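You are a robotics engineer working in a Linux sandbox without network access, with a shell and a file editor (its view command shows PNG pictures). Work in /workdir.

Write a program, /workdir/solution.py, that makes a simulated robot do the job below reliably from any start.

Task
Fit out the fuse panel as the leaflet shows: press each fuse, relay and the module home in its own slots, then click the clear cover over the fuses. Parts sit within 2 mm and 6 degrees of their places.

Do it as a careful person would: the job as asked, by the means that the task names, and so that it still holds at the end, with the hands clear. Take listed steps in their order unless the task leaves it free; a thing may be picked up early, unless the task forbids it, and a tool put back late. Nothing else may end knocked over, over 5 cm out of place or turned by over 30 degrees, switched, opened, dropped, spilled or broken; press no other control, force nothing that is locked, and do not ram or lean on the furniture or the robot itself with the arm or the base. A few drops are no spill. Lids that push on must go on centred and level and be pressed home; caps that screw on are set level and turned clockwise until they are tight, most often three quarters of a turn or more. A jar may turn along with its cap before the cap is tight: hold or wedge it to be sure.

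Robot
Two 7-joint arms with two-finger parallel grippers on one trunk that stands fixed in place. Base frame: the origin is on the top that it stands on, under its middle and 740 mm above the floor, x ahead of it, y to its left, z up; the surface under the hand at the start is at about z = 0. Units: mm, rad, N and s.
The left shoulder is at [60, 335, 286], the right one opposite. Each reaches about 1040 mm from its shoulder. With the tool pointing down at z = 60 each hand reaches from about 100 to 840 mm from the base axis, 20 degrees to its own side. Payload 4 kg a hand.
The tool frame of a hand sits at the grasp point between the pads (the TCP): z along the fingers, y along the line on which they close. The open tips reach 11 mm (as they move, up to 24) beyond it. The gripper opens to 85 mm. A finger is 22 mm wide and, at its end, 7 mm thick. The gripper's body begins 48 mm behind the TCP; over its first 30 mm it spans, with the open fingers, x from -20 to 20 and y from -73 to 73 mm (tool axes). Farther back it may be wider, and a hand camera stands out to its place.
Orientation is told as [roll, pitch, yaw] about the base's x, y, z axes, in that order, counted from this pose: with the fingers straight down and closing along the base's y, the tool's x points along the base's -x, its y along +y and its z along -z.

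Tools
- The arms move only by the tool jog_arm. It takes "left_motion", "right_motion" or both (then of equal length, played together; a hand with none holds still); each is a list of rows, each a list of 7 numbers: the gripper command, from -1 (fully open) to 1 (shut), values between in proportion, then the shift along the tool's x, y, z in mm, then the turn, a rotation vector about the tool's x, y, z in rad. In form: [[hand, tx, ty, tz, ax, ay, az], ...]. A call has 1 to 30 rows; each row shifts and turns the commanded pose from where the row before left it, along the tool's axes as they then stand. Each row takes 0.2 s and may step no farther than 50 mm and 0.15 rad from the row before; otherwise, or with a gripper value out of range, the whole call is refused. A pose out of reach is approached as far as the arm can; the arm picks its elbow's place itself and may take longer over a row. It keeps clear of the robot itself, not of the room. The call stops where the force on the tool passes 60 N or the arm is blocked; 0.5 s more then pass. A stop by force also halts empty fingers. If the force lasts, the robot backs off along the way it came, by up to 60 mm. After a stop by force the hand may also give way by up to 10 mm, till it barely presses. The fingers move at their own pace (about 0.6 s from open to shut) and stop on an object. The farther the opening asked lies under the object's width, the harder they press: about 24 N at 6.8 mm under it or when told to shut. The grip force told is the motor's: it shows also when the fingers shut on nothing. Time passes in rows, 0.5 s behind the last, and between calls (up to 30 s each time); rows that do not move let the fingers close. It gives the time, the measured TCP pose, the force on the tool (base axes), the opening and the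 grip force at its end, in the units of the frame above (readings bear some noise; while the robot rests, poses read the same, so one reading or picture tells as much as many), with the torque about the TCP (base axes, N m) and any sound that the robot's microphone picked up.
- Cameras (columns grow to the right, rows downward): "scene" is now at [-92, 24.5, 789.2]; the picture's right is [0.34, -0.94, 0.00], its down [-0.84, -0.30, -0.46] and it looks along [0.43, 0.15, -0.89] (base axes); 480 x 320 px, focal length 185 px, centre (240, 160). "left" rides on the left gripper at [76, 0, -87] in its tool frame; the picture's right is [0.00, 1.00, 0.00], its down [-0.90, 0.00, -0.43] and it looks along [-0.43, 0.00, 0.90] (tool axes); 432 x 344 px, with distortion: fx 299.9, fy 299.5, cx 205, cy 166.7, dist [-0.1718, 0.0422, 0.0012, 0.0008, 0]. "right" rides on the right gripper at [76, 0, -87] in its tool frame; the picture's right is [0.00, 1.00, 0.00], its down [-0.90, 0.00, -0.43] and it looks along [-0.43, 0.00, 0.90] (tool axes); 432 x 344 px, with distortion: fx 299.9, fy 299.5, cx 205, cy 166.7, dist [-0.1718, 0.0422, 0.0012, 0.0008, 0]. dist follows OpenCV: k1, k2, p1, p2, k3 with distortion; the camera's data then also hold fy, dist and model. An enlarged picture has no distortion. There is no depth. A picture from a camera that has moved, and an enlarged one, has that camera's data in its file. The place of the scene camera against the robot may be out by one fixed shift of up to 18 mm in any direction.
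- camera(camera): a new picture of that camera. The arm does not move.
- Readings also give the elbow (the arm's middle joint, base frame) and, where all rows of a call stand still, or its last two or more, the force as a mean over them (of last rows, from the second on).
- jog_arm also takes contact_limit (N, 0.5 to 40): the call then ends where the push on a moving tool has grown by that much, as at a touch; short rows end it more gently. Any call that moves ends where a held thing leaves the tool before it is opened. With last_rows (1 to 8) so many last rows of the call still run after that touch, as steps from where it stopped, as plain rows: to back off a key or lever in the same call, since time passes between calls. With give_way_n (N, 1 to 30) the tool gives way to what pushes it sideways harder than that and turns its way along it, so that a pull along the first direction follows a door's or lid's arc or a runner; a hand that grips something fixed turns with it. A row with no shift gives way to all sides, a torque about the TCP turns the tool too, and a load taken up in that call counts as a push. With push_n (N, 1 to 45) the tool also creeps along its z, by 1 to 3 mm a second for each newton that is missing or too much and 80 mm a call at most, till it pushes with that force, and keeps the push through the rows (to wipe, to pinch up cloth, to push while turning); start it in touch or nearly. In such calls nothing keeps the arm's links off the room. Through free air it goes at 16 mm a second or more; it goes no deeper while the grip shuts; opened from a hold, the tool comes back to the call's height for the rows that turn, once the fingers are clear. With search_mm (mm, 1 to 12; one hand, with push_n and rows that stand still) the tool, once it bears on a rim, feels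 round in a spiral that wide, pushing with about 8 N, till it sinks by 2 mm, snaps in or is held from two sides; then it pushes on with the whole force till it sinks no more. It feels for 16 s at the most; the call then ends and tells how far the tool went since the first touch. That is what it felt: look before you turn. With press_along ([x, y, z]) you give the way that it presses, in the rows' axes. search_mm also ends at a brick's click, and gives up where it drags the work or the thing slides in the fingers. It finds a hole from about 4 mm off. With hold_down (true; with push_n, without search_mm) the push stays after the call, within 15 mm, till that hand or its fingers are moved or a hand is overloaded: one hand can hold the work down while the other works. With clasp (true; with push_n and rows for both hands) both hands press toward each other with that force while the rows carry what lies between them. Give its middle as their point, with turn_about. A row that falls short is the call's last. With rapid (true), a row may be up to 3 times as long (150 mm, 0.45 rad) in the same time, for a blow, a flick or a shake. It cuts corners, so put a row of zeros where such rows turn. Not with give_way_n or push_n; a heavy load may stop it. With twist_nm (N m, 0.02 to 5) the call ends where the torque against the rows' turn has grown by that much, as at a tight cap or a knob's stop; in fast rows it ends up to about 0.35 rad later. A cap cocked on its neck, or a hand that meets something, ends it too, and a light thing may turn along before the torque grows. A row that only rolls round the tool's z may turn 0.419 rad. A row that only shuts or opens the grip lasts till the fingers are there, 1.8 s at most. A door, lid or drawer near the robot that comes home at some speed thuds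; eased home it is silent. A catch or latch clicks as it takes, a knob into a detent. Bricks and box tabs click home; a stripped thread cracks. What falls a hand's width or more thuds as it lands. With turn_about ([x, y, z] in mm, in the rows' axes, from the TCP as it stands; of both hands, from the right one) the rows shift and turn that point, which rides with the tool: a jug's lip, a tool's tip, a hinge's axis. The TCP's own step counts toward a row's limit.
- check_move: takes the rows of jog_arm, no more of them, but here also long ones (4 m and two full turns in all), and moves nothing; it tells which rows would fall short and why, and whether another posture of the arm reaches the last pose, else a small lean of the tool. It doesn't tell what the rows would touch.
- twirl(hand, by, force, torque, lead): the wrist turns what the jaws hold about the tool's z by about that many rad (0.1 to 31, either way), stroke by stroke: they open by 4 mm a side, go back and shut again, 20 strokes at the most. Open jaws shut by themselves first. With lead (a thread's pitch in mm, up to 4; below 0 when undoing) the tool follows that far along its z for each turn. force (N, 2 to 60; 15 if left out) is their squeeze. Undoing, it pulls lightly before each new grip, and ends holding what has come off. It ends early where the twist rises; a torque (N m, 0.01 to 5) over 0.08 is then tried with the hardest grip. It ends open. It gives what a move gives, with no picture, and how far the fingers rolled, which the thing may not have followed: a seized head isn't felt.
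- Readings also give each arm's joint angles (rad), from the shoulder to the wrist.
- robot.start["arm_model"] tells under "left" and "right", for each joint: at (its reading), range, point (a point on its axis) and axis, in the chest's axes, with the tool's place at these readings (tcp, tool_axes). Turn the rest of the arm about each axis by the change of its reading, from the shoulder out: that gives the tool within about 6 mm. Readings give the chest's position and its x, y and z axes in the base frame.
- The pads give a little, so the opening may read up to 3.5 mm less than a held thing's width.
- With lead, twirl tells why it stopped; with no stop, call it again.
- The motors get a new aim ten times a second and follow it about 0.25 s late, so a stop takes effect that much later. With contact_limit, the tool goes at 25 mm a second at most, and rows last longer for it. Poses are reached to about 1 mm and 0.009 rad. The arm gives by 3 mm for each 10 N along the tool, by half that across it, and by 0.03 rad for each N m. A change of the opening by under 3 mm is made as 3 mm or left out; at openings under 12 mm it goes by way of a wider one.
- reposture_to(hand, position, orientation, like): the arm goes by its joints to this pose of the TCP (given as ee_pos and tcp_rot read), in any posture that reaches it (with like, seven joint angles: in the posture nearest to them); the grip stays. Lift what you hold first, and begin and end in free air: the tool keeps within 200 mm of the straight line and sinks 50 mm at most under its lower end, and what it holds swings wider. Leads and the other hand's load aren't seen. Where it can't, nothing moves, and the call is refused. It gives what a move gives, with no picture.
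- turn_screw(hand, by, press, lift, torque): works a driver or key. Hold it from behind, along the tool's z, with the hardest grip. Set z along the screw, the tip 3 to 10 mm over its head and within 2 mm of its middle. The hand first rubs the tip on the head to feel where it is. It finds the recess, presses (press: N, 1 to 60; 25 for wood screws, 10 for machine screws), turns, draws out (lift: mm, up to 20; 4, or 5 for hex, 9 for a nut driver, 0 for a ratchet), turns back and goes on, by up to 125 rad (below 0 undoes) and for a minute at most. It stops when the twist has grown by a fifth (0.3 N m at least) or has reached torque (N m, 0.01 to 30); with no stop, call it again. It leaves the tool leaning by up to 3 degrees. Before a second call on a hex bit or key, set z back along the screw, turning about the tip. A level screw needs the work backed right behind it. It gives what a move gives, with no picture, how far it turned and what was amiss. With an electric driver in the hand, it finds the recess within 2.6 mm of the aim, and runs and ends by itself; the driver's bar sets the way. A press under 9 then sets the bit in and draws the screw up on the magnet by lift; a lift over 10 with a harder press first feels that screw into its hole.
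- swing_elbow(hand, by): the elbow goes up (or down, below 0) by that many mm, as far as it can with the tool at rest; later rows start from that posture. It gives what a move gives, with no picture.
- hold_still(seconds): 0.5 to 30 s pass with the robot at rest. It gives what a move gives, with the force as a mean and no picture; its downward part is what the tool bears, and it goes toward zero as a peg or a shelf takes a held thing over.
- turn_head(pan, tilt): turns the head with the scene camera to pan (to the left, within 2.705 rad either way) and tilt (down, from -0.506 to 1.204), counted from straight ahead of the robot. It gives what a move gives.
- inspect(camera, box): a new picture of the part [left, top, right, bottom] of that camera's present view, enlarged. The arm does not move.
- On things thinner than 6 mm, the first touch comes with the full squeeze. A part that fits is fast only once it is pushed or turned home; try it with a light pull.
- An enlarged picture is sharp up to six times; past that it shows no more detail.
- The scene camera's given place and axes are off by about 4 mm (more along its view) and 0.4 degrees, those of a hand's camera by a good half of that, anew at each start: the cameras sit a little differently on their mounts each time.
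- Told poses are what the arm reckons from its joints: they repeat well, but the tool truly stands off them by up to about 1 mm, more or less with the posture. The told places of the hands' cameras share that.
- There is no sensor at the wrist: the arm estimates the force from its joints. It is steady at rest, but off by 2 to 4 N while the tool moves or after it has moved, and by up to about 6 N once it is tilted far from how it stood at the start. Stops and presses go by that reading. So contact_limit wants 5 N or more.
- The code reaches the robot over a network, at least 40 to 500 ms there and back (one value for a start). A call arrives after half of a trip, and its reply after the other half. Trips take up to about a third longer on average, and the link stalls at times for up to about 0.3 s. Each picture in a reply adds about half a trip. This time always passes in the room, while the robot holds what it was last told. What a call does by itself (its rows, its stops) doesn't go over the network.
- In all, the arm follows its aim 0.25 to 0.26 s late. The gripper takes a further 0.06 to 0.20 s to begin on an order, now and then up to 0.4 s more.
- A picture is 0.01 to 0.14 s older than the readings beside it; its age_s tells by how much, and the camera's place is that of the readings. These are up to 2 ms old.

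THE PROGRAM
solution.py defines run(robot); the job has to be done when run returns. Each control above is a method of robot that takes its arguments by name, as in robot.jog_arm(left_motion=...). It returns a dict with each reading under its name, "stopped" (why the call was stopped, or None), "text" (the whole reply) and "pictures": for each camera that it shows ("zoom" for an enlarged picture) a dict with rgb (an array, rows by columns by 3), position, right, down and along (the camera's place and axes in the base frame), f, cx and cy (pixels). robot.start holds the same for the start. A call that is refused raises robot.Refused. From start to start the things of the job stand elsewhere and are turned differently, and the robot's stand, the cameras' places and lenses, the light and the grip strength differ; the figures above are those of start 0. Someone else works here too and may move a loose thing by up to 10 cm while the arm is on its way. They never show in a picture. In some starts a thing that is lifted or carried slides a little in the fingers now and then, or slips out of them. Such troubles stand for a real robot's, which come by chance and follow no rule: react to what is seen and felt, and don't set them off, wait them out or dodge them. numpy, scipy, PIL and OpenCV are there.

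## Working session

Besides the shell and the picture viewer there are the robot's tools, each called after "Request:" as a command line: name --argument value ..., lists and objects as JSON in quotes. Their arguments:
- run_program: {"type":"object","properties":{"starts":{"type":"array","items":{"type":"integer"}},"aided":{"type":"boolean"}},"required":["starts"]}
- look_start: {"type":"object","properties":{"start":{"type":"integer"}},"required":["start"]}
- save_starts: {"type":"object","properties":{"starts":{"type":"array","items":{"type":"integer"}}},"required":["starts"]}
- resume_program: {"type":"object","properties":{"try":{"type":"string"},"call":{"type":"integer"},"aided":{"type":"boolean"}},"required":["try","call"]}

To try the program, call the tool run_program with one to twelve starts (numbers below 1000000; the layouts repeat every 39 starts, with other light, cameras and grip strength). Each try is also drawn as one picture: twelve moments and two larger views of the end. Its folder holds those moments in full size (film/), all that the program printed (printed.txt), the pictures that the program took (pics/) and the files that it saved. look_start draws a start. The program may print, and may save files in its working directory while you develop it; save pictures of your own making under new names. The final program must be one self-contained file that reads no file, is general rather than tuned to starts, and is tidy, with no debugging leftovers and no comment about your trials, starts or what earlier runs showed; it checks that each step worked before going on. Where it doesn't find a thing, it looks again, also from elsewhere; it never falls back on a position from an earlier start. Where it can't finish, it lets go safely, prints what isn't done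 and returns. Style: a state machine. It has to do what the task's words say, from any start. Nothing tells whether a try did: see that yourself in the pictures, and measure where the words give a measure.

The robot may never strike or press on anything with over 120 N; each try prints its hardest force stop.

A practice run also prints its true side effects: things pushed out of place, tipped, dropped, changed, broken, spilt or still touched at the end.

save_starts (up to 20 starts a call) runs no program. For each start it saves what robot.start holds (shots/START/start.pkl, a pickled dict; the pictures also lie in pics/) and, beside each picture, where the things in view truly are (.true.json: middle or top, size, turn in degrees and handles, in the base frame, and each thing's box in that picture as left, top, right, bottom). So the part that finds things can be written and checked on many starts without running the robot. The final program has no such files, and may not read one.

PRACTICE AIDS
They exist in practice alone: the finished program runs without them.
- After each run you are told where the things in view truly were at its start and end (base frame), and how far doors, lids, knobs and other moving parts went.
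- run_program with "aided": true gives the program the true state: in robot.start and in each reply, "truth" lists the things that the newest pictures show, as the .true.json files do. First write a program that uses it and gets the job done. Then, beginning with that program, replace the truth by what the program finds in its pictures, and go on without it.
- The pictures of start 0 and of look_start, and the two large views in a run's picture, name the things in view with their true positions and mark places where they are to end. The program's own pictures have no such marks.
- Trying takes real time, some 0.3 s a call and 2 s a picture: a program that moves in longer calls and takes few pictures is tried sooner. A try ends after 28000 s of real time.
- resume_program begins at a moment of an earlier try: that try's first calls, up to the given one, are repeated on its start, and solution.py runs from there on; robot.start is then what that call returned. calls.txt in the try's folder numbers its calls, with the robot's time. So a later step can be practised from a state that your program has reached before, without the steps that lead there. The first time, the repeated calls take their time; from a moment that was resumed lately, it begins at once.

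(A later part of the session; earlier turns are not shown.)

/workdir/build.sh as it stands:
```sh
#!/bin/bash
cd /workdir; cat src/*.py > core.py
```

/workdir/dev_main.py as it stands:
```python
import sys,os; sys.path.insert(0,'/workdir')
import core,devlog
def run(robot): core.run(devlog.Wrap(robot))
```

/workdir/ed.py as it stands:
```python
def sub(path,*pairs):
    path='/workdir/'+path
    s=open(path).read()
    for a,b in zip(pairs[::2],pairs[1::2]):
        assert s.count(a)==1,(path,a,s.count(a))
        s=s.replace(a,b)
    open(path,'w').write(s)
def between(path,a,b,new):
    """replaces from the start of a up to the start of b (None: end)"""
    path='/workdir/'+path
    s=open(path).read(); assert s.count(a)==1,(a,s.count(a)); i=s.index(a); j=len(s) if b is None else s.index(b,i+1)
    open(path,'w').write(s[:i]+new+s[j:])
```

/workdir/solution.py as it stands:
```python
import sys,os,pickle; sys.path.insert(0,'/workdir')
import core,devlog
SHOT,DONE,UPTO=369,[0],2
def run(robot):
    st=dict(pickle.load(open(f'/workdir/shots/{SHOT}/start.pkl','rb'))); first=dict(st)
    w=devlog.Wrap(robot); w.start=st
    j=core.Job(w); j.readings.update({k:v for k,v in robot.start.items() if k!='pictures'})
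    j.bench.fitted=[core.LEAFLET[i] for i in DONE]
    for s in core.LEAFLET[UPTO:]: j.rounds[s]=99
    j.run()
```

```bash
cd /workdir; sed -n 1,75p src/65_spot.py; grep -h -E "FOUND fuse (orange|yellow)" runs/04[6-9]*/log.txt runs/05*/log.txt | sed 's/  */ /g; s/\[ /[/g' | awk '{gsub(/[][]/,""); print $4,$5,$6,$7}' | awk '$4>=245' | sort -k2 -n | awk '{printf "%s %d %.2f %d; ", substr($1,1,1),$2,$3,$4}'
```

```text
# ------------------------------------------------------------------------------------------------- spotting the parts

HUES = {"red": 350, "orange": 30, "yellow": 49, "green": 135, "blue": 218, "purple": 268}
CELLS = np.array(list(itertools.product((np.arange(10) + 0.5) / 10 - 0.5, repeat=3)))
LAST = [0, 0, 0]

# For each size of spot: how far round it the bench is bare, the contrast that it usually has, and what it may be.
SPOT_SIZES = ((18, 0.35, (FUSE,)), (32, 0.27, (RELAY, FLASHER)), (60, 0.19, (COVER,)), (32, 0.5, (COVER,)))


def top_view(view, middle, radius, step, height):
    """A picture's tones as seen from straight above, the points that they belong to, and which of these show."""
    offsets = np.arange(-radius, radius + 1, step)
    points = np.stack([*np.meshgrid(offsets, offsets), np.zeros((len(offsets),) * 2)], -1) + (*middle[:2], height)
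    tones = cv2.remap(view.blurred(1.2), view.project(points).astype(np.float32), None, cv2.INTER_LINEAR)
    coarse = points[::3, ::3]
    shown = view.shows(coarse.reshape(-1, 3)).reshape(coarse.shape[:2])
    return tones, points, shown.repeat(3, 0).repeat(3, 1)[:len(offsets), :len(offsets)]


def peaks(scores, least, apart_by):
    """The cells that beat all others near them, the best first."""
    best = cv2.dilate(scores.astype(np.float32), np.ones((2 * apart_by + 1,) * 2))
    cells = np.argwhere((scores.astype(np.float32) >= best) & (scores > least))
    return sorted(map(tuple, cells), key=lambda cell: -scores[cell])


def spots(view, middle, radius, size, least, sides):
    """Places whose colour differs from what lies about `size` mm round them, the plainest first. Of twelve sides,
    so many count as `sides` tells: those that differ least."""
    cells = 8
    tones, points, shown = top_view(view, middle, radius + size, size / cells, min(20, size - 12))
    tones = cv2.GaussianBlur(tones * np.float32((0.3, 1, 1)), (0, 0), 1.2)
    contrasts = []
    for angle in np.arange(12) * PI / 6:
        roll = np.round(cells * toward(angle)[:2]).astype(int)
        contrast = length(tones - np.roll(tones, roll, (0, 1)))
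        contrasts.append(np.where(np.roll(shown, roll, (0, 1)), contrast, np.inf))
    contrasts = np.sort(contrasts, 0)
    scores = np.where(shown & np.isfinite(contrasts[8]), contrasts[:sides].mean(0), 0)
    scores, points = scores[cells:-cells, cells:-cells], points[cells:-cells, cells:-cells]
    return [points[cell] for cell in peaks(scores, least, 5)]


def red_patches(view, middle, radius, least):
    """Places where a patch of the module's size is redder than the bench, the reddest first."""
    tones, points, shown = top_view(view, middle, radius + 25, 5, 20)
    redness = np.clip(tones[..., 1] - np.median(tones[..., 1]), 0, 0.4) * shown
    return [points[cell] for cell in peaks(cv2.blur(redness, (11, 11)), least, 8)]


def panel_places(view):
    """Places where a grey slab of the panel's size lies on the yellowish bench, the likeliest first."""
    step = 6
    tones, points, shown = top_view(view, (300, 0), 720, step, PANEL_TOP)
    greyness = np.where(shown, tones[..., 2], 0).astype(np.float32)
    sides = [np.roll(cv2.blur(greyness, box), roll, (0, 1))
             for box, roll in (((5, 30), (0, 14)), ((5, 30), (0, -14)), ((20, 5), (23, 0)), ((20, 5), (-23, 0)))]
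    scores = cv2.blur(greyness, (19, 31)) - np.sort(sides, 0)[1:].mean(0)
    return [points[cell] * (1, 1, 0) for cell in peaks(scores * (np.abs(points[..., 0] - 300) < 200), 0.05, 10)]


def colours_at(view, points):
    """The colours that the view shows at these points, and how vivid each is."""
    pixels = view.project(points[view.shows(points)]).round().astype(int)
    colours = view.rgb[pixels[:, 1], pixels[:, 0]].astype(float) if len(pixels) else np.zeros((1, 3))
    return colours, np.ptp(colours, axis=1) / (colours.max(1) + 150)


def colour_at(view, points, vivid=False):
    """The name of the colour that the view shows at these points, or at the most vivid of them: glare washes out
    a fuse's upper face, but not its sides."""
    colours, vividness = colours_at(view, points)
o 29 0.76 247; o 30 0.69 252; o 30 0.78 253; o 30 0.78 252; o 31 0.76 250; o 32 0.78 246; y 44 0.56 254; y 45 0.52 254; y 46 0.75 247; y 47 0.87 246; y 48 0.47 255; y 49 0.70 254; y 52 0.52 245; y 52 0.79 246; y 52 0.78 253; o 53 0.15 255; y 56 0.69 247; o 58 0.17 255; o 60 0.08 255; 
```

```bash
cd /workdir && sed -n 75,138p src/65_spot.py; grep -h -E "FOUND fuse (orange|yellow)" runs/04[6-9]*/log.txt runs/05*/log.txt | sed 's/  */ /g; s/\[ /[/g' | awk '{gsub(/[][]/,""); print substr($4,1,1),int($5/2)*2,($7>=250?"clip":"")}' | sort | uniq -c | awk '{printf "%s%s%s:%d ", $2,$3,$4,$1}'; echo; grep -c . /dev/null; grep -l "nowhere to be seen" runs/04[6-9]*/log.txt runs/05*/log.txt runs/05*/printed.txt
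```

```text
    colours, vividness = colours_at(view, points)
    brightness = colours.max(1)
    if not brightness.any():
        return None
    if vivid:
        colours = colours[vividness >= np.percentile(vividness, 90)]
    else:
        colours = colours[brightness <= max(240, np.percentile(brightness, 20))]
    hue, saturation, value = cv2.cvtColor(np.median(colours, 0).astype(np.float32)[None, None], cv2.COLOR_RGB2HSV)[0, 0]
    LAST[:] = hue, saturation, value
    name = min(HUES, key=lambda name: abs(wrap(np.radians(hue - HUES[name]))))
    palest = 0.42 if name == "orange" else 0.2 if name == "yellow" and vivid else 0.3
    faintest = 0.06 if vivid else 0.15
    if saturation > palest and saturation * value / (value + 150) > faintest:
        return name
    return "white" if vivid and value > 205 else "grey"


def colour_of(view, kind, where):
    inside = kind.size - 0.8 if kind is FUSE else (0.9 if kind is MODULE else 0.7) * kind.size
    colour = colour_at(view, apply(where, kind.centre + CELLS * inside), vivid=kind in (FUSE, MODULE))
    return "orange" if kind is MODULE and colour == "red" else colour


def standing_out(view, kind, where):
    """By how much a part's body differs more from nearly all that lies round it than it does in itself."""
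    points = apply(where, kind.centre + CELLS * kind.size)
    pixels = view.project(points[view.shows(points)])
    if len(pixels) < 0.15 * len(points):
        return 0.0
    outside = cv2.fillConvexPoly(np.ones(view.rgb.shape[:2], np.uint8), cv2.convexHull(pixels.astype(np.int32)), 0)
    distances = cv2.distanceTransform(outside, cv2.DIST_L2, 3) * view.pixel_size(points).mean() / np.sqrt(kind.radius)
    tones = view.blurred(1.2) * (0.3, 1, 1)
    contrasts = length(tones - np.median(tones[distances == 0], 0))
    return np.percentile(contrasts[(distances > 0.5) & (distances < 1)], 15) - np.median(contrasts[distances == 0])


def resting_poses(kind, place, odd):
    """The poses in which a part usually rests at a place, or the odd ones: tilted, on end or sunk in a hole."""
    lying = [turn(Y, PI / 2) @ turn(Z, roll) for roll in kind.rolls[::1 + 2 * (kind is FLASHER)]]
    attitudes = [np.eye(4)] if kind is COVER else lying
    if odd:
        tilt = 0.55 if kind is FUSE else 0.3
        attitudes = [turn(axis, tilt) @ attitude for attitude in attitudes[:2] for axis in (X, Y, -X, -Y)]
        attitudes += [turn(X, PI), turn(X, PI / 2)]
        attitudes += [turn(Y, PI / 2), turn(Y, PI - 0.4)] if kind is COVER else [np.eye(4)]
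    rests = [(attitude, 0) for attitude in attitudes]
    if odd and kind is not COVER and place[2] > 10:
        rests += [(turn(Y, tilt), HOLE_DEPTH) for tilt in ((0, 0.5) if kind is FUSE else (0,))]
    return [pose(place - Z * (apply(attitude, kind.shape.corners - kind.centre)[:, 2].min() + sunk))
            @ turn(Z, heading) @ attitude @ pose(-kind.centre)
            for attitude, sunk in rests for heading in np.arange(24) * PI / 12]


def recognise(kind, view, place, odd):
    """The best fit of a kind of part that rests near a place."""
    tilt = 0.25 if odd else 0.06
    return search(kind.shape, [view], resting_poses(kind, place, odd), 4 + kind.radius / 2,
                  (9, 9, 3, tilt, tilt, 1))[0]


def rolled(kind, where):
    """The poses that a part's body can't tell from the given one."""
    return [where @ turn(Z, roll) for roll in kind.rolls]
o22:1 o26:19 o28:54 o30:43 o30clip:4 o32:14 o34:3 o52clip:1 o58clip:1 o60clip:1 y44:4 y44clip:2 y46:29 y48:77 y48clip:2 y50:42 y52:24 y52clip:1 y54:3 y56:1 
0
runs/046_start130/log.txt
runs/054_start69/log.txt
runs/058_start369/log.txt
runs/055_start369/printed.txt
```

```bash
cd /workdir && python - <<'E'
from ed import *
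sub('src/65_spot.py',
'''    a fuse's upper face, but not its sides."""
''','''    a fuse's upper face, but not its sides. Overexposed orange looks yellow, so a yellow that bright counts as white."""
''',
'''    if saturation > palest and saturation * value / (value + 150) > faintest:
''','''    overexposed = vivid and name == "yellow" and value > 249
    if saturation > palest and saturation * value / (value + 150) > faintest and not overexposed:
''')
E
./build.sh; awk 'length>120' src/65_spot.py; cp dev_main.py solution.py; python -c "print([(n,n%39) for n in (430,431,434,436,438,440,443,446,448,450,452,453)])"
```

```text
[(430, 1), (431, 2), (434, 5), (436, 7), (438, 9), (440, 11), (443, 14), (446, 17), (448, 19), (450, 21), (452, 23), (453, 24)]
```

Request:
run_program --starts '[430,431,434,436,438,440,443,446,448,450,452,453]' --aided true

```text
start 430: the program ran to its end; ended at 1100 s after 723 calls; force stops 0; side effects: none; picture: runs/060_start430/film.png
truly, at the start (base frame, mm): red fuse middle [372.0, 97.0, 2.0], turned -154.0 degrees; orange fuse middle [385.0, 243.0, 2.0], turned -85.0 degrees; blue fuse middle [348.0, 468.0, 2.0], turned -121.0 degrees; purple fuse middle [423.0, 159.0, 2.0], turned -137.0 degrees; black relay middle [174.0, 266.0, 14.0], turned -60.0 degrees; blue relay middle [413.0, 45.0, 14.0], turned 172.0 degrees; black relay middle [271.0, -167.0, 14.0], turned 115.0 degrees; flasher relay middle [508.0, -54.0, 15.0], turned 127.0 degrees; ignition module middle [380.0, 315.0, 12.0], turned -96.0 degrees; fuse cover middle [24.0, 214.0, 18.0], turned -90.0 degrees; ignition holder middle [377.0, -52.0, 7.0], turned -90.0 degrees; relay holder middle [264.0, -62.0, 7.0], turned -90.0 degrees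; fuse panel leaflet middle [589.0, 201.0, 133.0], turned -89.0 degrees; fuse holder middle [268.0, 333.0, 7.0], turned -90.0 degrees; red banded input gear middle [312.0, -252.0, 10.0], turned -90.0 degrees
truly, at the end (base frame, mm): orange fuse middle [260.0, 183.0, 32.0], turned 90.0 degrees; green fuse middle [260.0, 156.0, 32.0], turned 90.0 degrees; blue fuse middle [234.0, 183.0, 32.0], turned 90.0 degrees; black relay middle [307.0, 118.0, 30.0], turned -90.0 degrees; blue relay middle [307.0, 164.0, 30.0], turned -90.0 degrees; black relay middle [307.0, 210.0, 30.0], turned -90.0 degrees; flasher relay middle [307.0, 68.0, 34.0], turned -90.0 degrees; ignition module middle [249.0, 82.0, 39.0], turned -90.0 degrees; fuse cover middle [245.0, 183.0, 40.0], turned 90.0 degrees; output shaft middle [442.0, -379.0, 59.0], turned -90.0 degrees; blue banded output gear middle [267.0, -707.0, 10.0], turned -90.0 degrees; large knurled nut middle [432.0, -467.0, 8.0], turned 180.0 degrees; white banded output gear middle [372.0, -717.0, 10.0], turned -90.0 degrees; ball bearing middle [347.0, -397.0, 5.0], turned -90.0 degrees; ball bearing middle [272.0, -397.0, 5.0], turned -90.0 degrees; input shaft middle [442.0, -325.0, 59.0], turned -90.0 degrees
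The fuse panel is fitted out.

start 431: the program ran to its end; ended at 3930 s after 3207 calls; force stops 0; side effects: none; picture: runs/060_start431/film.png
truly, at the start (base frame, mm): green fuse middle [369.0, 376.0, 2.0], turned -158.0 degrees; yellow fuse middle [357.0, 438.0, 2.0], turned 82.0 degrees; blue fuse middle [455.0, 449.0, 2.0], turned 116.0 degrees; black relay middle [279.0, 25.0, 14.0], turned 12.0 degrees; blue relay middle [395.0, 300.0, 14.0], turned -153.0 degrees; black relay middle [208.0, 0.0, 14.0], turned -164.0 degrees; flasher relay middle [142.0, 123.0, 15.0], turned 160.0 degrees; ignition module middle [451.0, 167.0, 12.0], turned 99.0 degrees; input shaft middle [442.0, -125.0, 59.0], turned -90.0 degrees; fuse holder middle [268.0, 533.0, 7.0], turned -90.0 degrees; red banded input gear middle [312.0, -52.0, 10.0], turned -90.0 degrees; output shaft middle [442.0, -179.0, 59.0], turned -90.0 degrees; yellow banded input gear middle [357.0, -117.0, 10.0], turned -90.0 degrees; ignition holder middle [377.0, 148.0, 7.0], turned -90.0 degrees; relay holder middle [264.0, 138.0, 7.0], turned -90.0 degrees; shaft block middle [442.0, -152.0, 12.0], turned -90.0 degrees
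truly, at the end (base frame, mm): green fuse middle [260.0, 356.0, 32.0], turned 90.0 degrees; yellow fuse middle [234.0, 410.0, 32.0], turned 90.0 degrees; blue fuse middle [234.0, 383.0, 32.0], turned 90.0 degrees; black relay middle [307.0, 410.0, 30.0], turned -90.0 degrees; blue relay middle [307.0, 364.0, 30.0], turned -90.0 degrees; black relay middle [307.0, 318.0, 30.0], turned -90.0 degrees; flasher relay middle [307.0, 268.0, 34.0], turned -90.0 degrees; ignition module middle [249.0, 282.0, 39.0], turned -90.0 degrees; fuse cover middle [210.0, 423.0, 36.0], turned 5.0 degrees; fuse holder middle [268.0, 533.0, 7.0], turned -90.0 degrees; yellow banded output gear middle [272.0, -612.0, 10.0], turned -90.0 degrees; blue banded output gear middle [267.0, -507.0, 10.0], turned -90.0 degrees; white banded output gear middle [372.0, -517.0, 10.0], turned -90.0 degrees; bearing plate middle [462.0, -536.0, 6.0], turned -90.0 degrees
Not done: fuse cover

start 434: the program ran to its end; ended at 1335 s after 968 calls; force stops 0; side effects: none; picture: runs/060_start434/film.png
truly, at the start (base frame, mm): orange fuse middle [406.0, 344.0, 2.0], turned 117.0 degrees; green fuse middle [476.0, 240.0, 2.0], turned 98.0 degrees; yellow fuse middle [334.0, 94.0, 2.0], turned 168.0 degrees; blue fuse middle [321.0, 7.0, 2.0], turned -60.0 degrees; black relay middle [311.0, -205.0, 14.0], turned 93.0 degrees; blue relay middle [391.0, -193.0, 14.0], turned -162.0 degrees; black relay middle [57.0, -87.0, 14.0], turned 177.0 degrees; flasher relay middle [400.0, 134.0, 15.0], turned -87.0 degrees; ignition module middle [387.0, 34.0, 12.0], turned -132.0 degrees; fuse cover middle [375.0, 231.0, 18.0], turned 17.0 degrees; fuse panel leaflet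 middle [558.0, -12.0, 133.0], turned -88.0 degrees; ignition holder middle [327.0, -102.0, 7.0], turned -90.0 degrees; relay holder middle [214.0, -112.0, 7.0], turned -90.0 degrees; fuse holder middle [218.0, 283.0, 7.0], turned -90.0 degrees; red banded input gear middle [262.0, -302.0, 10.0], turned -90.0 degrees; input shaft middle [392.0, -375.0, 59.0], turned -90.0 degrees
truly, at the end (base frame, mm): red fuse middle [210.0, 160.0, 32.0], turned 90.0 degrees; orange fuse middle [210.0, 133.0, 32.0], turned -90.0 degrees; green fuse middle [210.0, 106.0, 32.0], turned 90.0 degrees; blue fuse middle [184.0, 133.0, 32.0], turned 90.0 degrees; black relay middle [257.0, 160.0, 30.0], turned -90.0 degrees; blue relay middle [257.0, 114.0, 30.0], turned -90.0 degrees; black relay middle [257.0, 68.0, 30.0], turned -90.0 degrees; flasher relay middle [257.0, 18.0, 34.0], turned -90.0 degrees; ignition module middle [199.0, 32.0, 39.0], turned -90.0 degrees; fuse cover middle [195.0, 133.0, 40.0], turned 90.0 degrees; output shaft middle [392.0, -429.0, 59.0], turned -90.0 degrees; large knurled nut middle [382.0, -517.0, 8.0], turned 180.0 degrees; input shaft middle [392.0, -375.0, 59.0], turned -90.0 degrees; ball bearing middle [297.0, -447.0, 5.0], turned -90.0 degrees; ball bearing middle [222.0, -447.0, 5.0], turned -90.0 degrees; gearbox leaflet middle [580.0, -592.0, 133.0], turned -90.0 degrees
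The fuse panel is fitted out.

start 436: the program ran to its end; ended at 1210 s after 905 calls; force stops 0; side effects: none; picture: runs/060_start436/film.png
truly, at the start (base frame, mm): black relay middle [83.0, -219.0, 14.0], turned -76.0 degrees; blue relay middle [406.0, -223.0, 14.0], turned 90.0 degrees; black relay middle [311.0, -219.0, 14.0], turned 22.0 degrees; flasher relay middle [304.0, -286.0, 15.0], turned -151.0 degrees; ignition module middle [314.0, -401.0, 31.0], turned -86.0 degrees; fuse cover middle [371.0, 114.0, 18.0], turned 18.0 degrees; fuse panel leaflet middle [571.0, -190.0, 133.0], turned -90.0 degrees; input shaft middle [392.0, -675.0, 59.0], turned -90.0 degrees; output shaft middle [392.0, -729.0, 59.0], turned -90.0 degrees; shaft block middle [392.0, -702.0, 12.0], turned -90.0 degrees; yellow banded input gear middle [307.0, -667.0, 10.0], turned -90.0 degrees; red banded input gear middle [262.0, -602.0, 10.0], turned -90.0 degrees; ball bearing middle [297.0, -747.0, 5.0], turned -90.0 degrees; large knurled nut middle [382.0, -817.0, 8.0], turned 180.0 degrees; gearbox leaflet middle [580.0, -892.0, 133.0], turned -90.0 degrees; ignition holder middle [314.0, -401.0, 7.0], turned -86.0 degrees
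truly, at the end (base frame, mm): red fuse middle [210.0, -140.0, 32.0], turned 90.0 degrees; black relay middle [257.0, -232.0, 30.0], turned -90.0 degrees; blue relay middle [257.0, -186.0, 30.0], turned -90.0 degrees; black relay middle [257.0, -140.0, 30.0], turned -89.0 degrees; flasher relay middle [257.0, -282.0, 34.0], turned -89.0 degrees; ignition module middle [199.0, -268.0, 39.0], turned -90.0 degrees; fuse cover middle [195.0, -167.0, 40.0], turned 90.0 degrees; input shaft middle [392.0, -675.0, 59.0], turned -90.0 degrees; output shaft middle [392.0, -729.0, 59.0], turned -90.0 degrees; red banded input gear middle [262.0, -602.0, 10.0], turned -90.0 degrees; yellow banded input gear middle [307.0, -667.0, 10.0], turned -90.0 degrees; red scrap tray middle [215.0, 505.0, 13.0], turned -90.0 degrees; blue banded input gear middle [217.0, -672.0, 10.0], turned -90.0 degrees; shaft block middle [392.0, -702.0, 12.0], turned -90.0 degrees; ignition holder middle [313.0, -401.0, 7.0], turned -86.0 degrees; relay holder middle [214.0, -412.0, 7.0], turned -90.0 degrees
The fuse panel is fitted out.

start 438: the program ran to its end; ended at 1503 s after 915 calls; force stops 0; side effects: none; picture: runs/060_start438/film.png
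truly, at the start (base frame, mm): red fuse middle [413.0, 64.0, 2.0], turned -169.0 degrees; green fuse middle [351.0, 440.0, 2.0], turned -110.0 degrees; yellow fuse middle [383.0, 26.0, 2.0], turned -144.0 degrees; blue fuse middle [463.0, 160.0, 2.0], turned -109.0 degrees; purple fuse middle [468.0, 306.0, 2.0], turned 87.0 degrees; black relay middle [133.0, -35.0, 14.0], turned -95.0 degrees; blue relay middle [399.0, 143.0, 14.0], turned 114.0 degrees; black relay middle [467.0, -78.0, 14.0], turned 41.0 degrees; flasher relay middle [460.0, -164.0, 15.0], turned 179.0 degrees; ignition module middle [220.0, -207.0, 12.0], turned -64.0 degrees; fuse cover middle [402.0, 227.0, 18.0], turned -5.0 degrees; input shaft middle [442.0, -325.0, 59.0], turned -90.0 degrees; ignition holder middle [377.0, -52.0, 7.0], turned -90.0 degrees; red banded input gear middle [312.0, -252.0, 10.0], turned -90.0 degrees; fuse panel leaflet middle [612.0, 25.0, 133.0], turned -89.0 degrees; output shaft middle [442.0, -379.0, 59.0], turned -90.0 degrees
truly, at the end (base frame, mm): red fuse middle [260.0, 210.0, 32.0], turned 90.0 degrees; green fuse middle [260.0, 156.0, 32.0], turned 90.0 degrees; yellow fuse middle [234.0, 210.0, 32.0], turned 90.0 degrees; blue fuse middle [234.0, 183.0, 32.0], turned 90.0 degrees; purple fuse middle [234.0, 156.0, 32.0], turned 90.0 degrees; black relay middle [307.0, 118.0, 30.0], turned -90.0 degrees; blue relay middle [307.0, 164.0, 30.0], turned -90.0 degrees; black relay middle [307.0, 210.0, 30.0], turned -90.0 degrees; flasher relay middle [307.0, 68.0, 34.0], turned -90.0 degrees; ignition module middle [249.0, 82.0, 39.0], turned -90.0 degrees; fuse cover middle [245.0, 183.0, 40.0], turned -90.0 degrees; output shaft middle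 [442.0, -379.0, 59.0], turned -90.0 degrees; blue banded output gear middle [267.0, -707.0, 10.0], turned -90.0 degrees; large knurled nut middle [432.0, -467.0, 8.0], turned -180.0 degrees; white banded output gear middle [372.0, -717.0, 10.0], turned -90.0 degrees; ball bearing middle [347.0, -397.0, 5.0], turned -90.0 degrees
The fuse panel is fitted out.

start 440: the program ran to its end; ended at 1070 s after 769 calls; force stops 0; side effects: none; picture: runs/060_start440/film.png
truly, at the start (base frame, mm): red fuse middle [385.0, 216.0, 2.0], turned -157.0 degrees; green fuse middle [398.0, 435.0, 2.0], turned 149.0 degrees; purple fuse middle [433.0, 568.0, 2.0], turned 103.0 degrees; black relay middle [460.0, 139.0, 14.0], turned 105.0 degrees; blue relay middle [462.0, 208.0, 14.0], turned -53.0 degrees; black relay middle [434.0, 272.0, 14.0], turned -3.0 degrees; flasher relay middle [444.0, 400.0, 15.0], turned 108.0 degrees; ignition module middle [375.0, 354.0, 12.0], turned -98.0 degrees; fuse panel leaflet middle [615.0, 446.0, 133.0], turned -84.0 degrees; input shaft middle [442.0, -125.0, 59.0], turned -90.0 degrees; red banded input gear middle [312.0, -52.0, 10.0], turned -90.0 degrees; ignition holder middle [377.0, 148.0, 7.0], turned -90.0 degrees; relay holder middle [264.0, 138.0, 7.0], turned -90.0 degrees; output shaft middle [442.0, -179.0, 59.0], turned -90.0 degrees; yellow banded input gear middle [357.0, -117.0, 10.0], turned -90.0 degrees; blue banded input gear middle [267.0, -122.0, 10.0], turned -90.0 degrees
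truly, at the end (base frame, mm): red fuse middle [260.0, 410.0, 32.0], turned 90.0 degrees; orange fuse middle [260.0, 383.0, 32.0], turned 90.0 degrees; green fuse middle [260.0, 356.0, 32.0], turned 90.0 degrees; blue fuse middle [234.0, 383.0, 32.0], turned 90.0 degrees; purple fuse middle [234.0, 356.0, 32.0], turned 90.0 degrees; black relay middle [307.0, 410.0, 30.0], turned -90.0 degrees; blue relay middle [307.0, 364.0, 30.0], turned -90.0 degrees; black relay middle [307.0, 318.0, 30.0], turned -90.0 degrees; flasher relay middle [307.0, 268.0, 34.0], turned -90.0 degrees; ignition module middle [249.0, 282.0, 39.0], turned -90.0 degrees; fuse cover middle [245.0, 383.0, 40.0], turned -90.0 degrees; fuse holder middle [268.0, 533.0, 7.0], turned -90.0 degrees; yellow banded output gear middle [272.0, -612.0, 10.0], turned -90.0 degrees; blue banded output gear middle [267.0, -507.0, 10.0], turned -90.0 degrees; white banded output gear middle [372.0, -517.0, 10.0], turned -90.0 degrees; bearing plate middle [462.0, -536.0, 6.0], turned -90.0 degrees
The fuse panel is fitted out.

start 443: the program ran to its end; ended at 1368 s after 783 calls; force stops 0; side effects: none; picture: runs/060_start443/film.png
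truly, at the start (base frame, mm): red fuse middle [395.0, 453.0, 2.0], turned 115.0 degrees; orange fuse middle [466.0, 290.0, 2.0], turned 121.0 degrees; green fuse middle [485.0, 224.0, 2.0], turned -10.0 degrees; blue fuse middle [246.0, 92.0, 18.0], turned 90.0 degrees; black relay middle [174.0, -184.0, 14.0], turned -169.0 degrees; blue relay middle [430.0, 33.0, 14.0], turned 37.0 degrees; black relay middle [381.0, 157.0, 14.0], turned 143.0 degrees; flasher relay middle [372.0, 65.0, 15.0], turned -176.0 degrees; ignition module middle [461.0, 149.0, 12.0], turned 99.0 degrees; fuse cover middle [390.0, 266.0, 18.0], turned 45.0 degrees; ignition holder middle [377.0, -52.0, 7.0], turned -90.0 degrees; relay holder middle [264.0, -62.0, 7.0], turned -90.0 degrees; fuse panel leaflet middle [623.0, 168.0, 133.0], turned -94.0 degrees; fuse holder middle [268.0, 333.0, 7.0], turned -90.0 degrees; red banded input gear middle [312.0, -252.0, 10.0], turned -90.0 degrees; input shaft middle [442.0, -325.0, 59.0], turned -90.0 degrees
truly, at the end (base frame, mm): red fuse middle [260.0, 210.0, 32.0], turned 90.0 degrees; orange fuse middle [260.0, 183.0, 32.0], turned 90.0 degrees; green fuse middle [260.0, 156.0, 32.0], turned 90.0 degrees; yellow fuse middle [234.0, 210.0, 32.0], turned 90.0 degrees; black relay middle [307.0, 210.0, 30.0], turned -90.0 degrees; blue relay middle [307.0, 164.0, 30.0], turned -90.0 degrees; black relay middle [307.0, 118.0, 30.0], turned -91.0 degrees; flasher relay middle [307.0, 68.0, 34.0], turned -90.0 degrees; ignition module middle [249.0, 82.0, 39.0], turned -90.0 degrees; fuse cover middle [245.0, 183.0, 40.0], turned -90.0 degrees; output shaft middle [442.0, -379.0, 59.0], turned -90.0 degrees; blue banded output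 gear middle [267.0, -707.0, 10.0], turned -90.0 degrees; large knurled nut middle [432.0, -467.0, 8.0], turned 180.0 degrees; white banded output gear middle [372.0, -717.0, 10.0], turned -90.0 degrees; ball bearing middle [347.0, -397.0, 5.0], turned -90.0 degrees; ball bearing middle [272.0, -397.0, 5.0], turned -90.0 degrees
The fuse panel is fitted out.

start 446: the program ran to its end; ended at 1502 s after 805 calls; force stops 0; side effects: none; picture: runs/060_start446/film.png
truly, at the start (base frame, mm): orange fuse middle [401.0, 104.0, 2.0], turned 59.0 degrees; green fuse middle [249.0, 454.0, 2.0], turned 165.0 degrees; yellow fuse middle [418.0, 382.0, 2.0], turned 75.0 degrees; blue fuse middle [290.0, 481.0, 2.0], turned 38.0 degrees; black relay middle [383.0, 33.0, 14.0], turned -154.0 degrees; blue relay middle [364.0, -179.0, 14.0], turned -120.0 degrees; black relay middle [188.0, 62.0, 15.0], turned -169.0 degrees; flasher relay middle [496.0, 114.0, 15.0], turned -19.0 degrees; ignition module middle [476.0, -25.0, 12.0], turned 83.0 degrees; fuse cover middle [453.0, 204.0, 18.0], turned -92.0 degrees; ignition holder middle [377.0, -52.0, 7.0], turned -90.0 degrees; relay holder middle [264.0, -62.0, 7.0], turned -90.0 degrees; fuse panel leaflet middle [630.0, 186.0, 133.0], turned -89.0 degrees; red banded input gear middle [312.0, -252.0, 10.0], turned -90.0 degrees; fuse holder middle [268.0, 333.0, 7.0], turned -90.0 degrees; input shaft middle [442.0, -325.0, 59.0], turned -90.0 degrees
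truly, at the end (base frame, mm): red fuse middle [260.0, 210.0, 32.0], turned -90.0 degrees; green fuse middle [260.0, 156.0, 32.0], turned 90.0 degrees; yellow fuse middle [234.0, 210.0, 32.0], turned 90.0 degrees; blue fuse middle [234.0, 183.0, 32.0], turned 90.0 degrees; black relay middle [307.0, 210.0, 30.0], turned -90.0 degrees; blue relay middle [307.0, 164.0, 30.0], turned -90.0 degrees; black relay middle [307.0, 118.0, 30.0], turned -90.0 degrees; flasher relay middle [307.0, 68.0, 34.0], turned -89.0 degrees; ignition module middle [249.0, 82.0, 39.0], turned -90.0 degrees; fuse cover middle [245.0, 183.0, 40.0], turned 90.0 degrees; output shaft middle [442.0, -379.0, 59.0], turned -90.0 degrees; blue banded output gear middle [267.0, -707.0, 10.0], turned -90.0 degrees; large knurled nut middle [432.0, -467.0, 8.0], turned 180.0 degrees; white banded output gear middle [372.0, -717.0, 10.0], turned -90.0 degrees; ball bearing middle [347.0, -397.0, 5.0], turned -90.0 degrees; ball bearing middle [272.0, -397.0, 5.0], turned -90.0 degrees
The fuse panel is fitted out.

start 448: the program ran to its end; ended at 8182 s after 8289 calls; force stops 0; side effects: unit rack was pushed out of place; picture: runs/060_start448/film.png
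truly, at the start (base frame, mm): orange fuse middle [387.0, 252.0, 2.0], turned 45.0 degrees; green fuse middle [374.0, 150.0, 2.0], turned -173.0 degrees; yellow fuse middle [282.0, 409.0, 2.0], turned 93.0 degrees; blue fuse middle [455.0, 57.0, 2.0], turned -4.0 degrees; purple fuse middle [222.0, 21.0, 6.0], turned -175.0 degrees; black relay middle [401.0, 96.0, 14.0], turned -167.0 degrees; blue relay middle [109.0, 52.0, 14.0], turned 64.0 degrees; black relay middle [427.0, 155.0, 14.0], turned 22.0 degrees; flasher relay middle [453.0, -22.0, 15.0], turned 114.0 degrees; ignition module middle [418.0, -153.0, 12.0], turned 47.0 degrees; fuse cover middle [447.0, 342.0, 18.0], turned 81.0 degrees; ignition holder middle [377.0, -52.0, 7.0], turned -90.0 degrees; relay holder middle [264.0, -62.0, 7.0], turned -90.0 degrees; fuse panel leaflet middle [597.0, 148.0, 133.0], turned -90.0 degrees; fuse holder middle [268.0, 333.0, 7.0], turned -90.0 degrees; red banded input gear middle [312.0, -252.0, 10.0], turned -90.0 degrees
truly, at the end (base frame, mm): orange fuse middle [260.0, 183.0, 32.0], turned 90.0 degrees; yellow fuse middle [234.0, 210.0, 32.0], turned 90.0 degrees; black relay middle [307.0, 118.0, 30.0], turned -90.0 degrees; blue relay middle [307.0, 164.0, 30.0], turned -91.0 degrees; black relay middle [307.0, 210.0, 30.0], turned -90.0 degrees; flasher relay middle [307.0, 68.0, 34.0], turned -91.0 degrees; ignition module middle [249.0, 82.0, 39.0], turned -90.0 degrees; fuse cover middle [241.0, 178.0, 46.0], turned -92.0 degrees; output shaft middle [442.0, -379.0, 59.0], turned -90.0 degrees; blue banded output gear middle [267.0, -707.0, 10.0], turned -90.0 degrees; large knurled nut middle [432.0, -467.0, 8.0], turned 180.0 degrees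; white banded output gear middle [372.0, -717.0, 10.0], turned -90.0 degrees; ball bearing middle [347.0, -397.0, 5.0], turned -90.0 degrees; ball bearing middle [272.0, -397.0, 5.0], turned -90.0 degrees; input shaft middle [442.0, -325.0, 59.0], turned -90.0 degrees; bearing plate middle [462.0, -736.0, 6.0], turned -90.0 degrees
Not done: fuse cover

start 450: the program ran to its end; ended at 1328 s after 905 calls; force stops 0; side effects: none; picture: runs/060_start450/film.png
truly, at the start (base frame, mm): orange fuse middle [308.0, -223.0, 2.0], turned 169.0 degrees; yellow fuse middle [358.0, -251.0, 2.0], turned -19.0 degrees; black relay middle [389.0, -157.0, 14.0], turned -30.0 degrees; blue relay middle [415.0, -250.0, 14.0], turned -72.0 degrees; flasher relay middle [414.0, -335.0, 15.0], turned -179.0 degrees; fuse cover middle [356.0, 75.0, 18.0], turned 129.0 degrees; input shaft middle [392.0, -675.0, 59.0], turned -90.0 degrees; output shaft middle [392.0, -729.0, 59.0], turned -90.0 degrees; shaft block middle [392.0, -702.0, 12.0], turned -90.0 degrees; ignition holder middle [327.0, -402.0, 7.0], turned -90.0 degrees; fuse panel leaflet middle [565.0, -243.0, 133.0], turned -89.0 degrees; relay holder middle [214.0, -412.0, 7.0], turned -90.0 degrees; blue banded input gear middle [217.0, -672.0, 10.0], turned -90.0 degrees; gearbox leaflet middle [580.0, -892.0, 133.0], turned -90.0 degrees; ball bearing middle [222.0, -747.0, 5.0], turned -90.0 degrees; fuse holder middle [218.0, -17.0, 7.0], turned -90.0 degrees
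truly, at the end (base frame, mm): red fuse middle [210.0, -140.0, 32.0], turned 90.0 degrees; orange fuse middle [210.0, -167.0, 32.0], turned 90.0 degrees; yellow fuse middle [184.0, -140.0, 32.0], turned 90.0 degrees; black relay middle [257.0, -140.0, 30.0], turned -90.0 degrees; blue relay middle [257.0, -186.0, 30.0], turned -90.0 degrees; black relay middle [257.0, -232.0, 30.0], turned -90.0 degrees; flasher relay middle [257.0, -282.0, 34.0], turned -90.0 degrees; ignition module middle [199.0, -268.0, 39.0], turned -90.0 degrees; fuse cover middle [195.0, -167.0, 40.0], turned -90.0 degrees; input shaft middle [392.0, -675.0, 59.0], turned -90.0 degrees; output shaft middle [392.0, -729.0, 59.0], turned -90.0 degrees; red banded input gear middle [262.0, -602.0, 10.0], turned -90.0 degrees; yellow banded input gear middle [307.0, -667.0, 10.0], turned -90.0 degrees; red scrap tray middle [215.0, 505.0, 13.0], turned -90.0 degrees; blue banded input gear middle [217.0, -672.0, 10.0], turned -90.0 degrees; shaft block middle [392.0, -702.0, 12.0], turned -90.0 degrees
The fuse panel is fitted out.

start 452: the program ran to its end; ended at 4942 s after 3992 calls; force stops 0; side effects: none; picture: runs/060_start452/film.png
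truly, at the start (base frame, mm): orange fuse middle [375.0, 405.0, 2.0], turned -147.0 degrees; yellow fuse middle [376.0, 21.0, 2.0], turned 144.0 degrees; black relay middle [341.0, -158.0, 14.0], turned -171.0 degrees; blue relay middle [86.0, 25.0, 14.0], turned -82.0 degrees; black relay middle [405.0, 89.0, 14.0], turned 92.0 degrees; flasher relay middle [396.0, 174.0, 15.0], turned 10.0 degrees; ignition module middle [465.0, 209.0, 12.0], turned -110.0 degrees; fuse cover middle [402.0, 309.0, 18.0], turned -82.0 degrees; ignition holder middle [377.0, -52.0, 7.0], turned -90.0 degrees; relay holder middle [264.0, -62.0, 7.0], turned -90.0 degrees; fuse panel leaflet middle [626.0, 130.0, 133.0], turned -91.0 degrees; fuse holder middle [268.0, 333.0, 7.0], turned -90.0 degrees; red banded input gear middle [312.0, -252.0, 10.0], turned -90.0 degrees; input shaft middle [442.0, -325.0, 59.0], turned -90.0 degrees; yellow banded input gear middle [357.0, -317.0, 10.0], turned -90.0 degrees; blue banded input gear middle [267.0, -322.0, 10.0], turned -90.0 degrees
truly, at the end (base frame, mm): orange fuse middle [260.0, 183.0, 32.0], turned 90.0 degrees; black relay middle [307.0, 118.0, 30.0], turned -90.0 degrees; blue relay middle [307.0, 164.0, 30.0], turned -90.0 degrees; black relay middle [307.0, 210.0, 30.0], turned -90.0 degrees; flasher relay middle [307.0, 68.0, 34.0], turned -91.0 degrees; ignition module middle [249.0, 82.0, 39.0], turned -90.0 degrees; fuse cover middle [287.0, 123.0, 69.0], turned -58.0 degrees; output shaft middle [442.0, -379.0, 59.0], turned -90.0 degrees; blue banded output gear middle [267.0, -707.0, 10.0], turned -90.0 degrees; large knurled nut middle [432.0, -467.0, 8.0], turned 180.0 degrees; white banded output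 gear middle [372.0, -717.0, 10.0], turned -90.0 degrees; ball bearing middle [347.0, -397.0, 5.0], turned -90.0 degrees; ball bearing middle [272.0, -397.0, 5.0], turned -90.0 degrees; input shaft middle [442.0, -325.0, 59.0], turned -90.0 degrees; gearbox leaflet middle [630.0, -542.0, 133.0], turned -90.0 degrees; bearing plate middle [462.0, -736.0, 6.0], turned -90.0 degrees
Not done: fuse cover

start 453: the program ran to its end; ended at 1058 s after 828 calls; force stops 0; side effects: none; picture: runs/060_start453/film.png
truly, at the start (base frame, mm): red fuse middle [380.0, 568.0, 2.0], turned 159.0 degrees; yellow fuse middle [451.0, 373.0, 2.0], turned -26.0 degrees; blue fuse middle [316.0, 628.0, 2.0], turned 120.0 degrees; purple fuse middle [402.0, 439.0, 2.0], turned -9.0 degrees; black relay middle [414.0, 54.0, 14.0], turned 123.0 degrees; blue relay middle [373.0, 474.0, 14.0], turned -96.0 degrees; black relay middle [299.0, 45.0, 14.0], turned 144.0 degrees; flasher relay middle [190.0, 348.0, 15.0], turned 85.0 degrees; ignition module middle [382.0, 345.0, 12.0], turned -92.0 degrees; fuse cover middle [449.0, 275.0, 18.0], turned 86.0 degrees; fuse holder middle [268.0, 533.0, 7.0], turned -90.0 degrees; input shaft middle [442.0, -125.0, 59.0], turned -90.0 degrees; output shaft middle [442.0, -179.0, 59.0], turned -90.0 degrees; red banded input gear middle [312.0, -52.0, 10.0], turned -90.0 degrees; yellow banded input gear middle [357.0, -117.0, 10.0], turned -90.0 degrees; fuse panel leaflet middle [593.0, 308.0, 133.0], turned -90.0 degrees
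truly, at the end (base frame, mm): red fuse middle [260.0, 410.0, 32.0], turned 90.0 degrees; green fuse middle [260.0, 356.0, 32.0], turned 90.0 degrees; yellow fuse middle [234.0, 410.0, 32.0], turned 90.0 degrees; blue fuse middle [234.0, 383.0, 32.0], turned 90.0 degrees; purple fuse middle [234.0, 356.0, 32.0], turned 90.0 degrees; black relay middle [307.0, 318.0, 30.0], turned -90.0 degrees; blue relay middle [307.0, 364.0, 30.0], turned -91.0 degrees; black relay middle [307.0, 410.0, 30.0], turned -91.0 degrees; flasher relay middle [307.0, 268.0, 34.0], turned -90.0 degrees; ignition module middle [249.0, 282.0, 39.0], turned -90.0 degrees; fuse cover middle [245.0, 383.0, 40.0], turned -90.0 degrees; fuse holder middle [268.0, 533.0, 7.0], turned -90.0 degrees; yellow banded output gear middle [272.0, -612.0, 10.0], turned -90.0 degrees; blue banded output gear middle [267.0, -507.0, 10.0], turned -90.0 degrees; white banded output gear middle [372.0, -517.0, 10.0], turned -90.0 degrees; bearing plate middle [462.0, -536.0, 6.0], turned -90.0 degrees
The fuse panel is fitted out.
```

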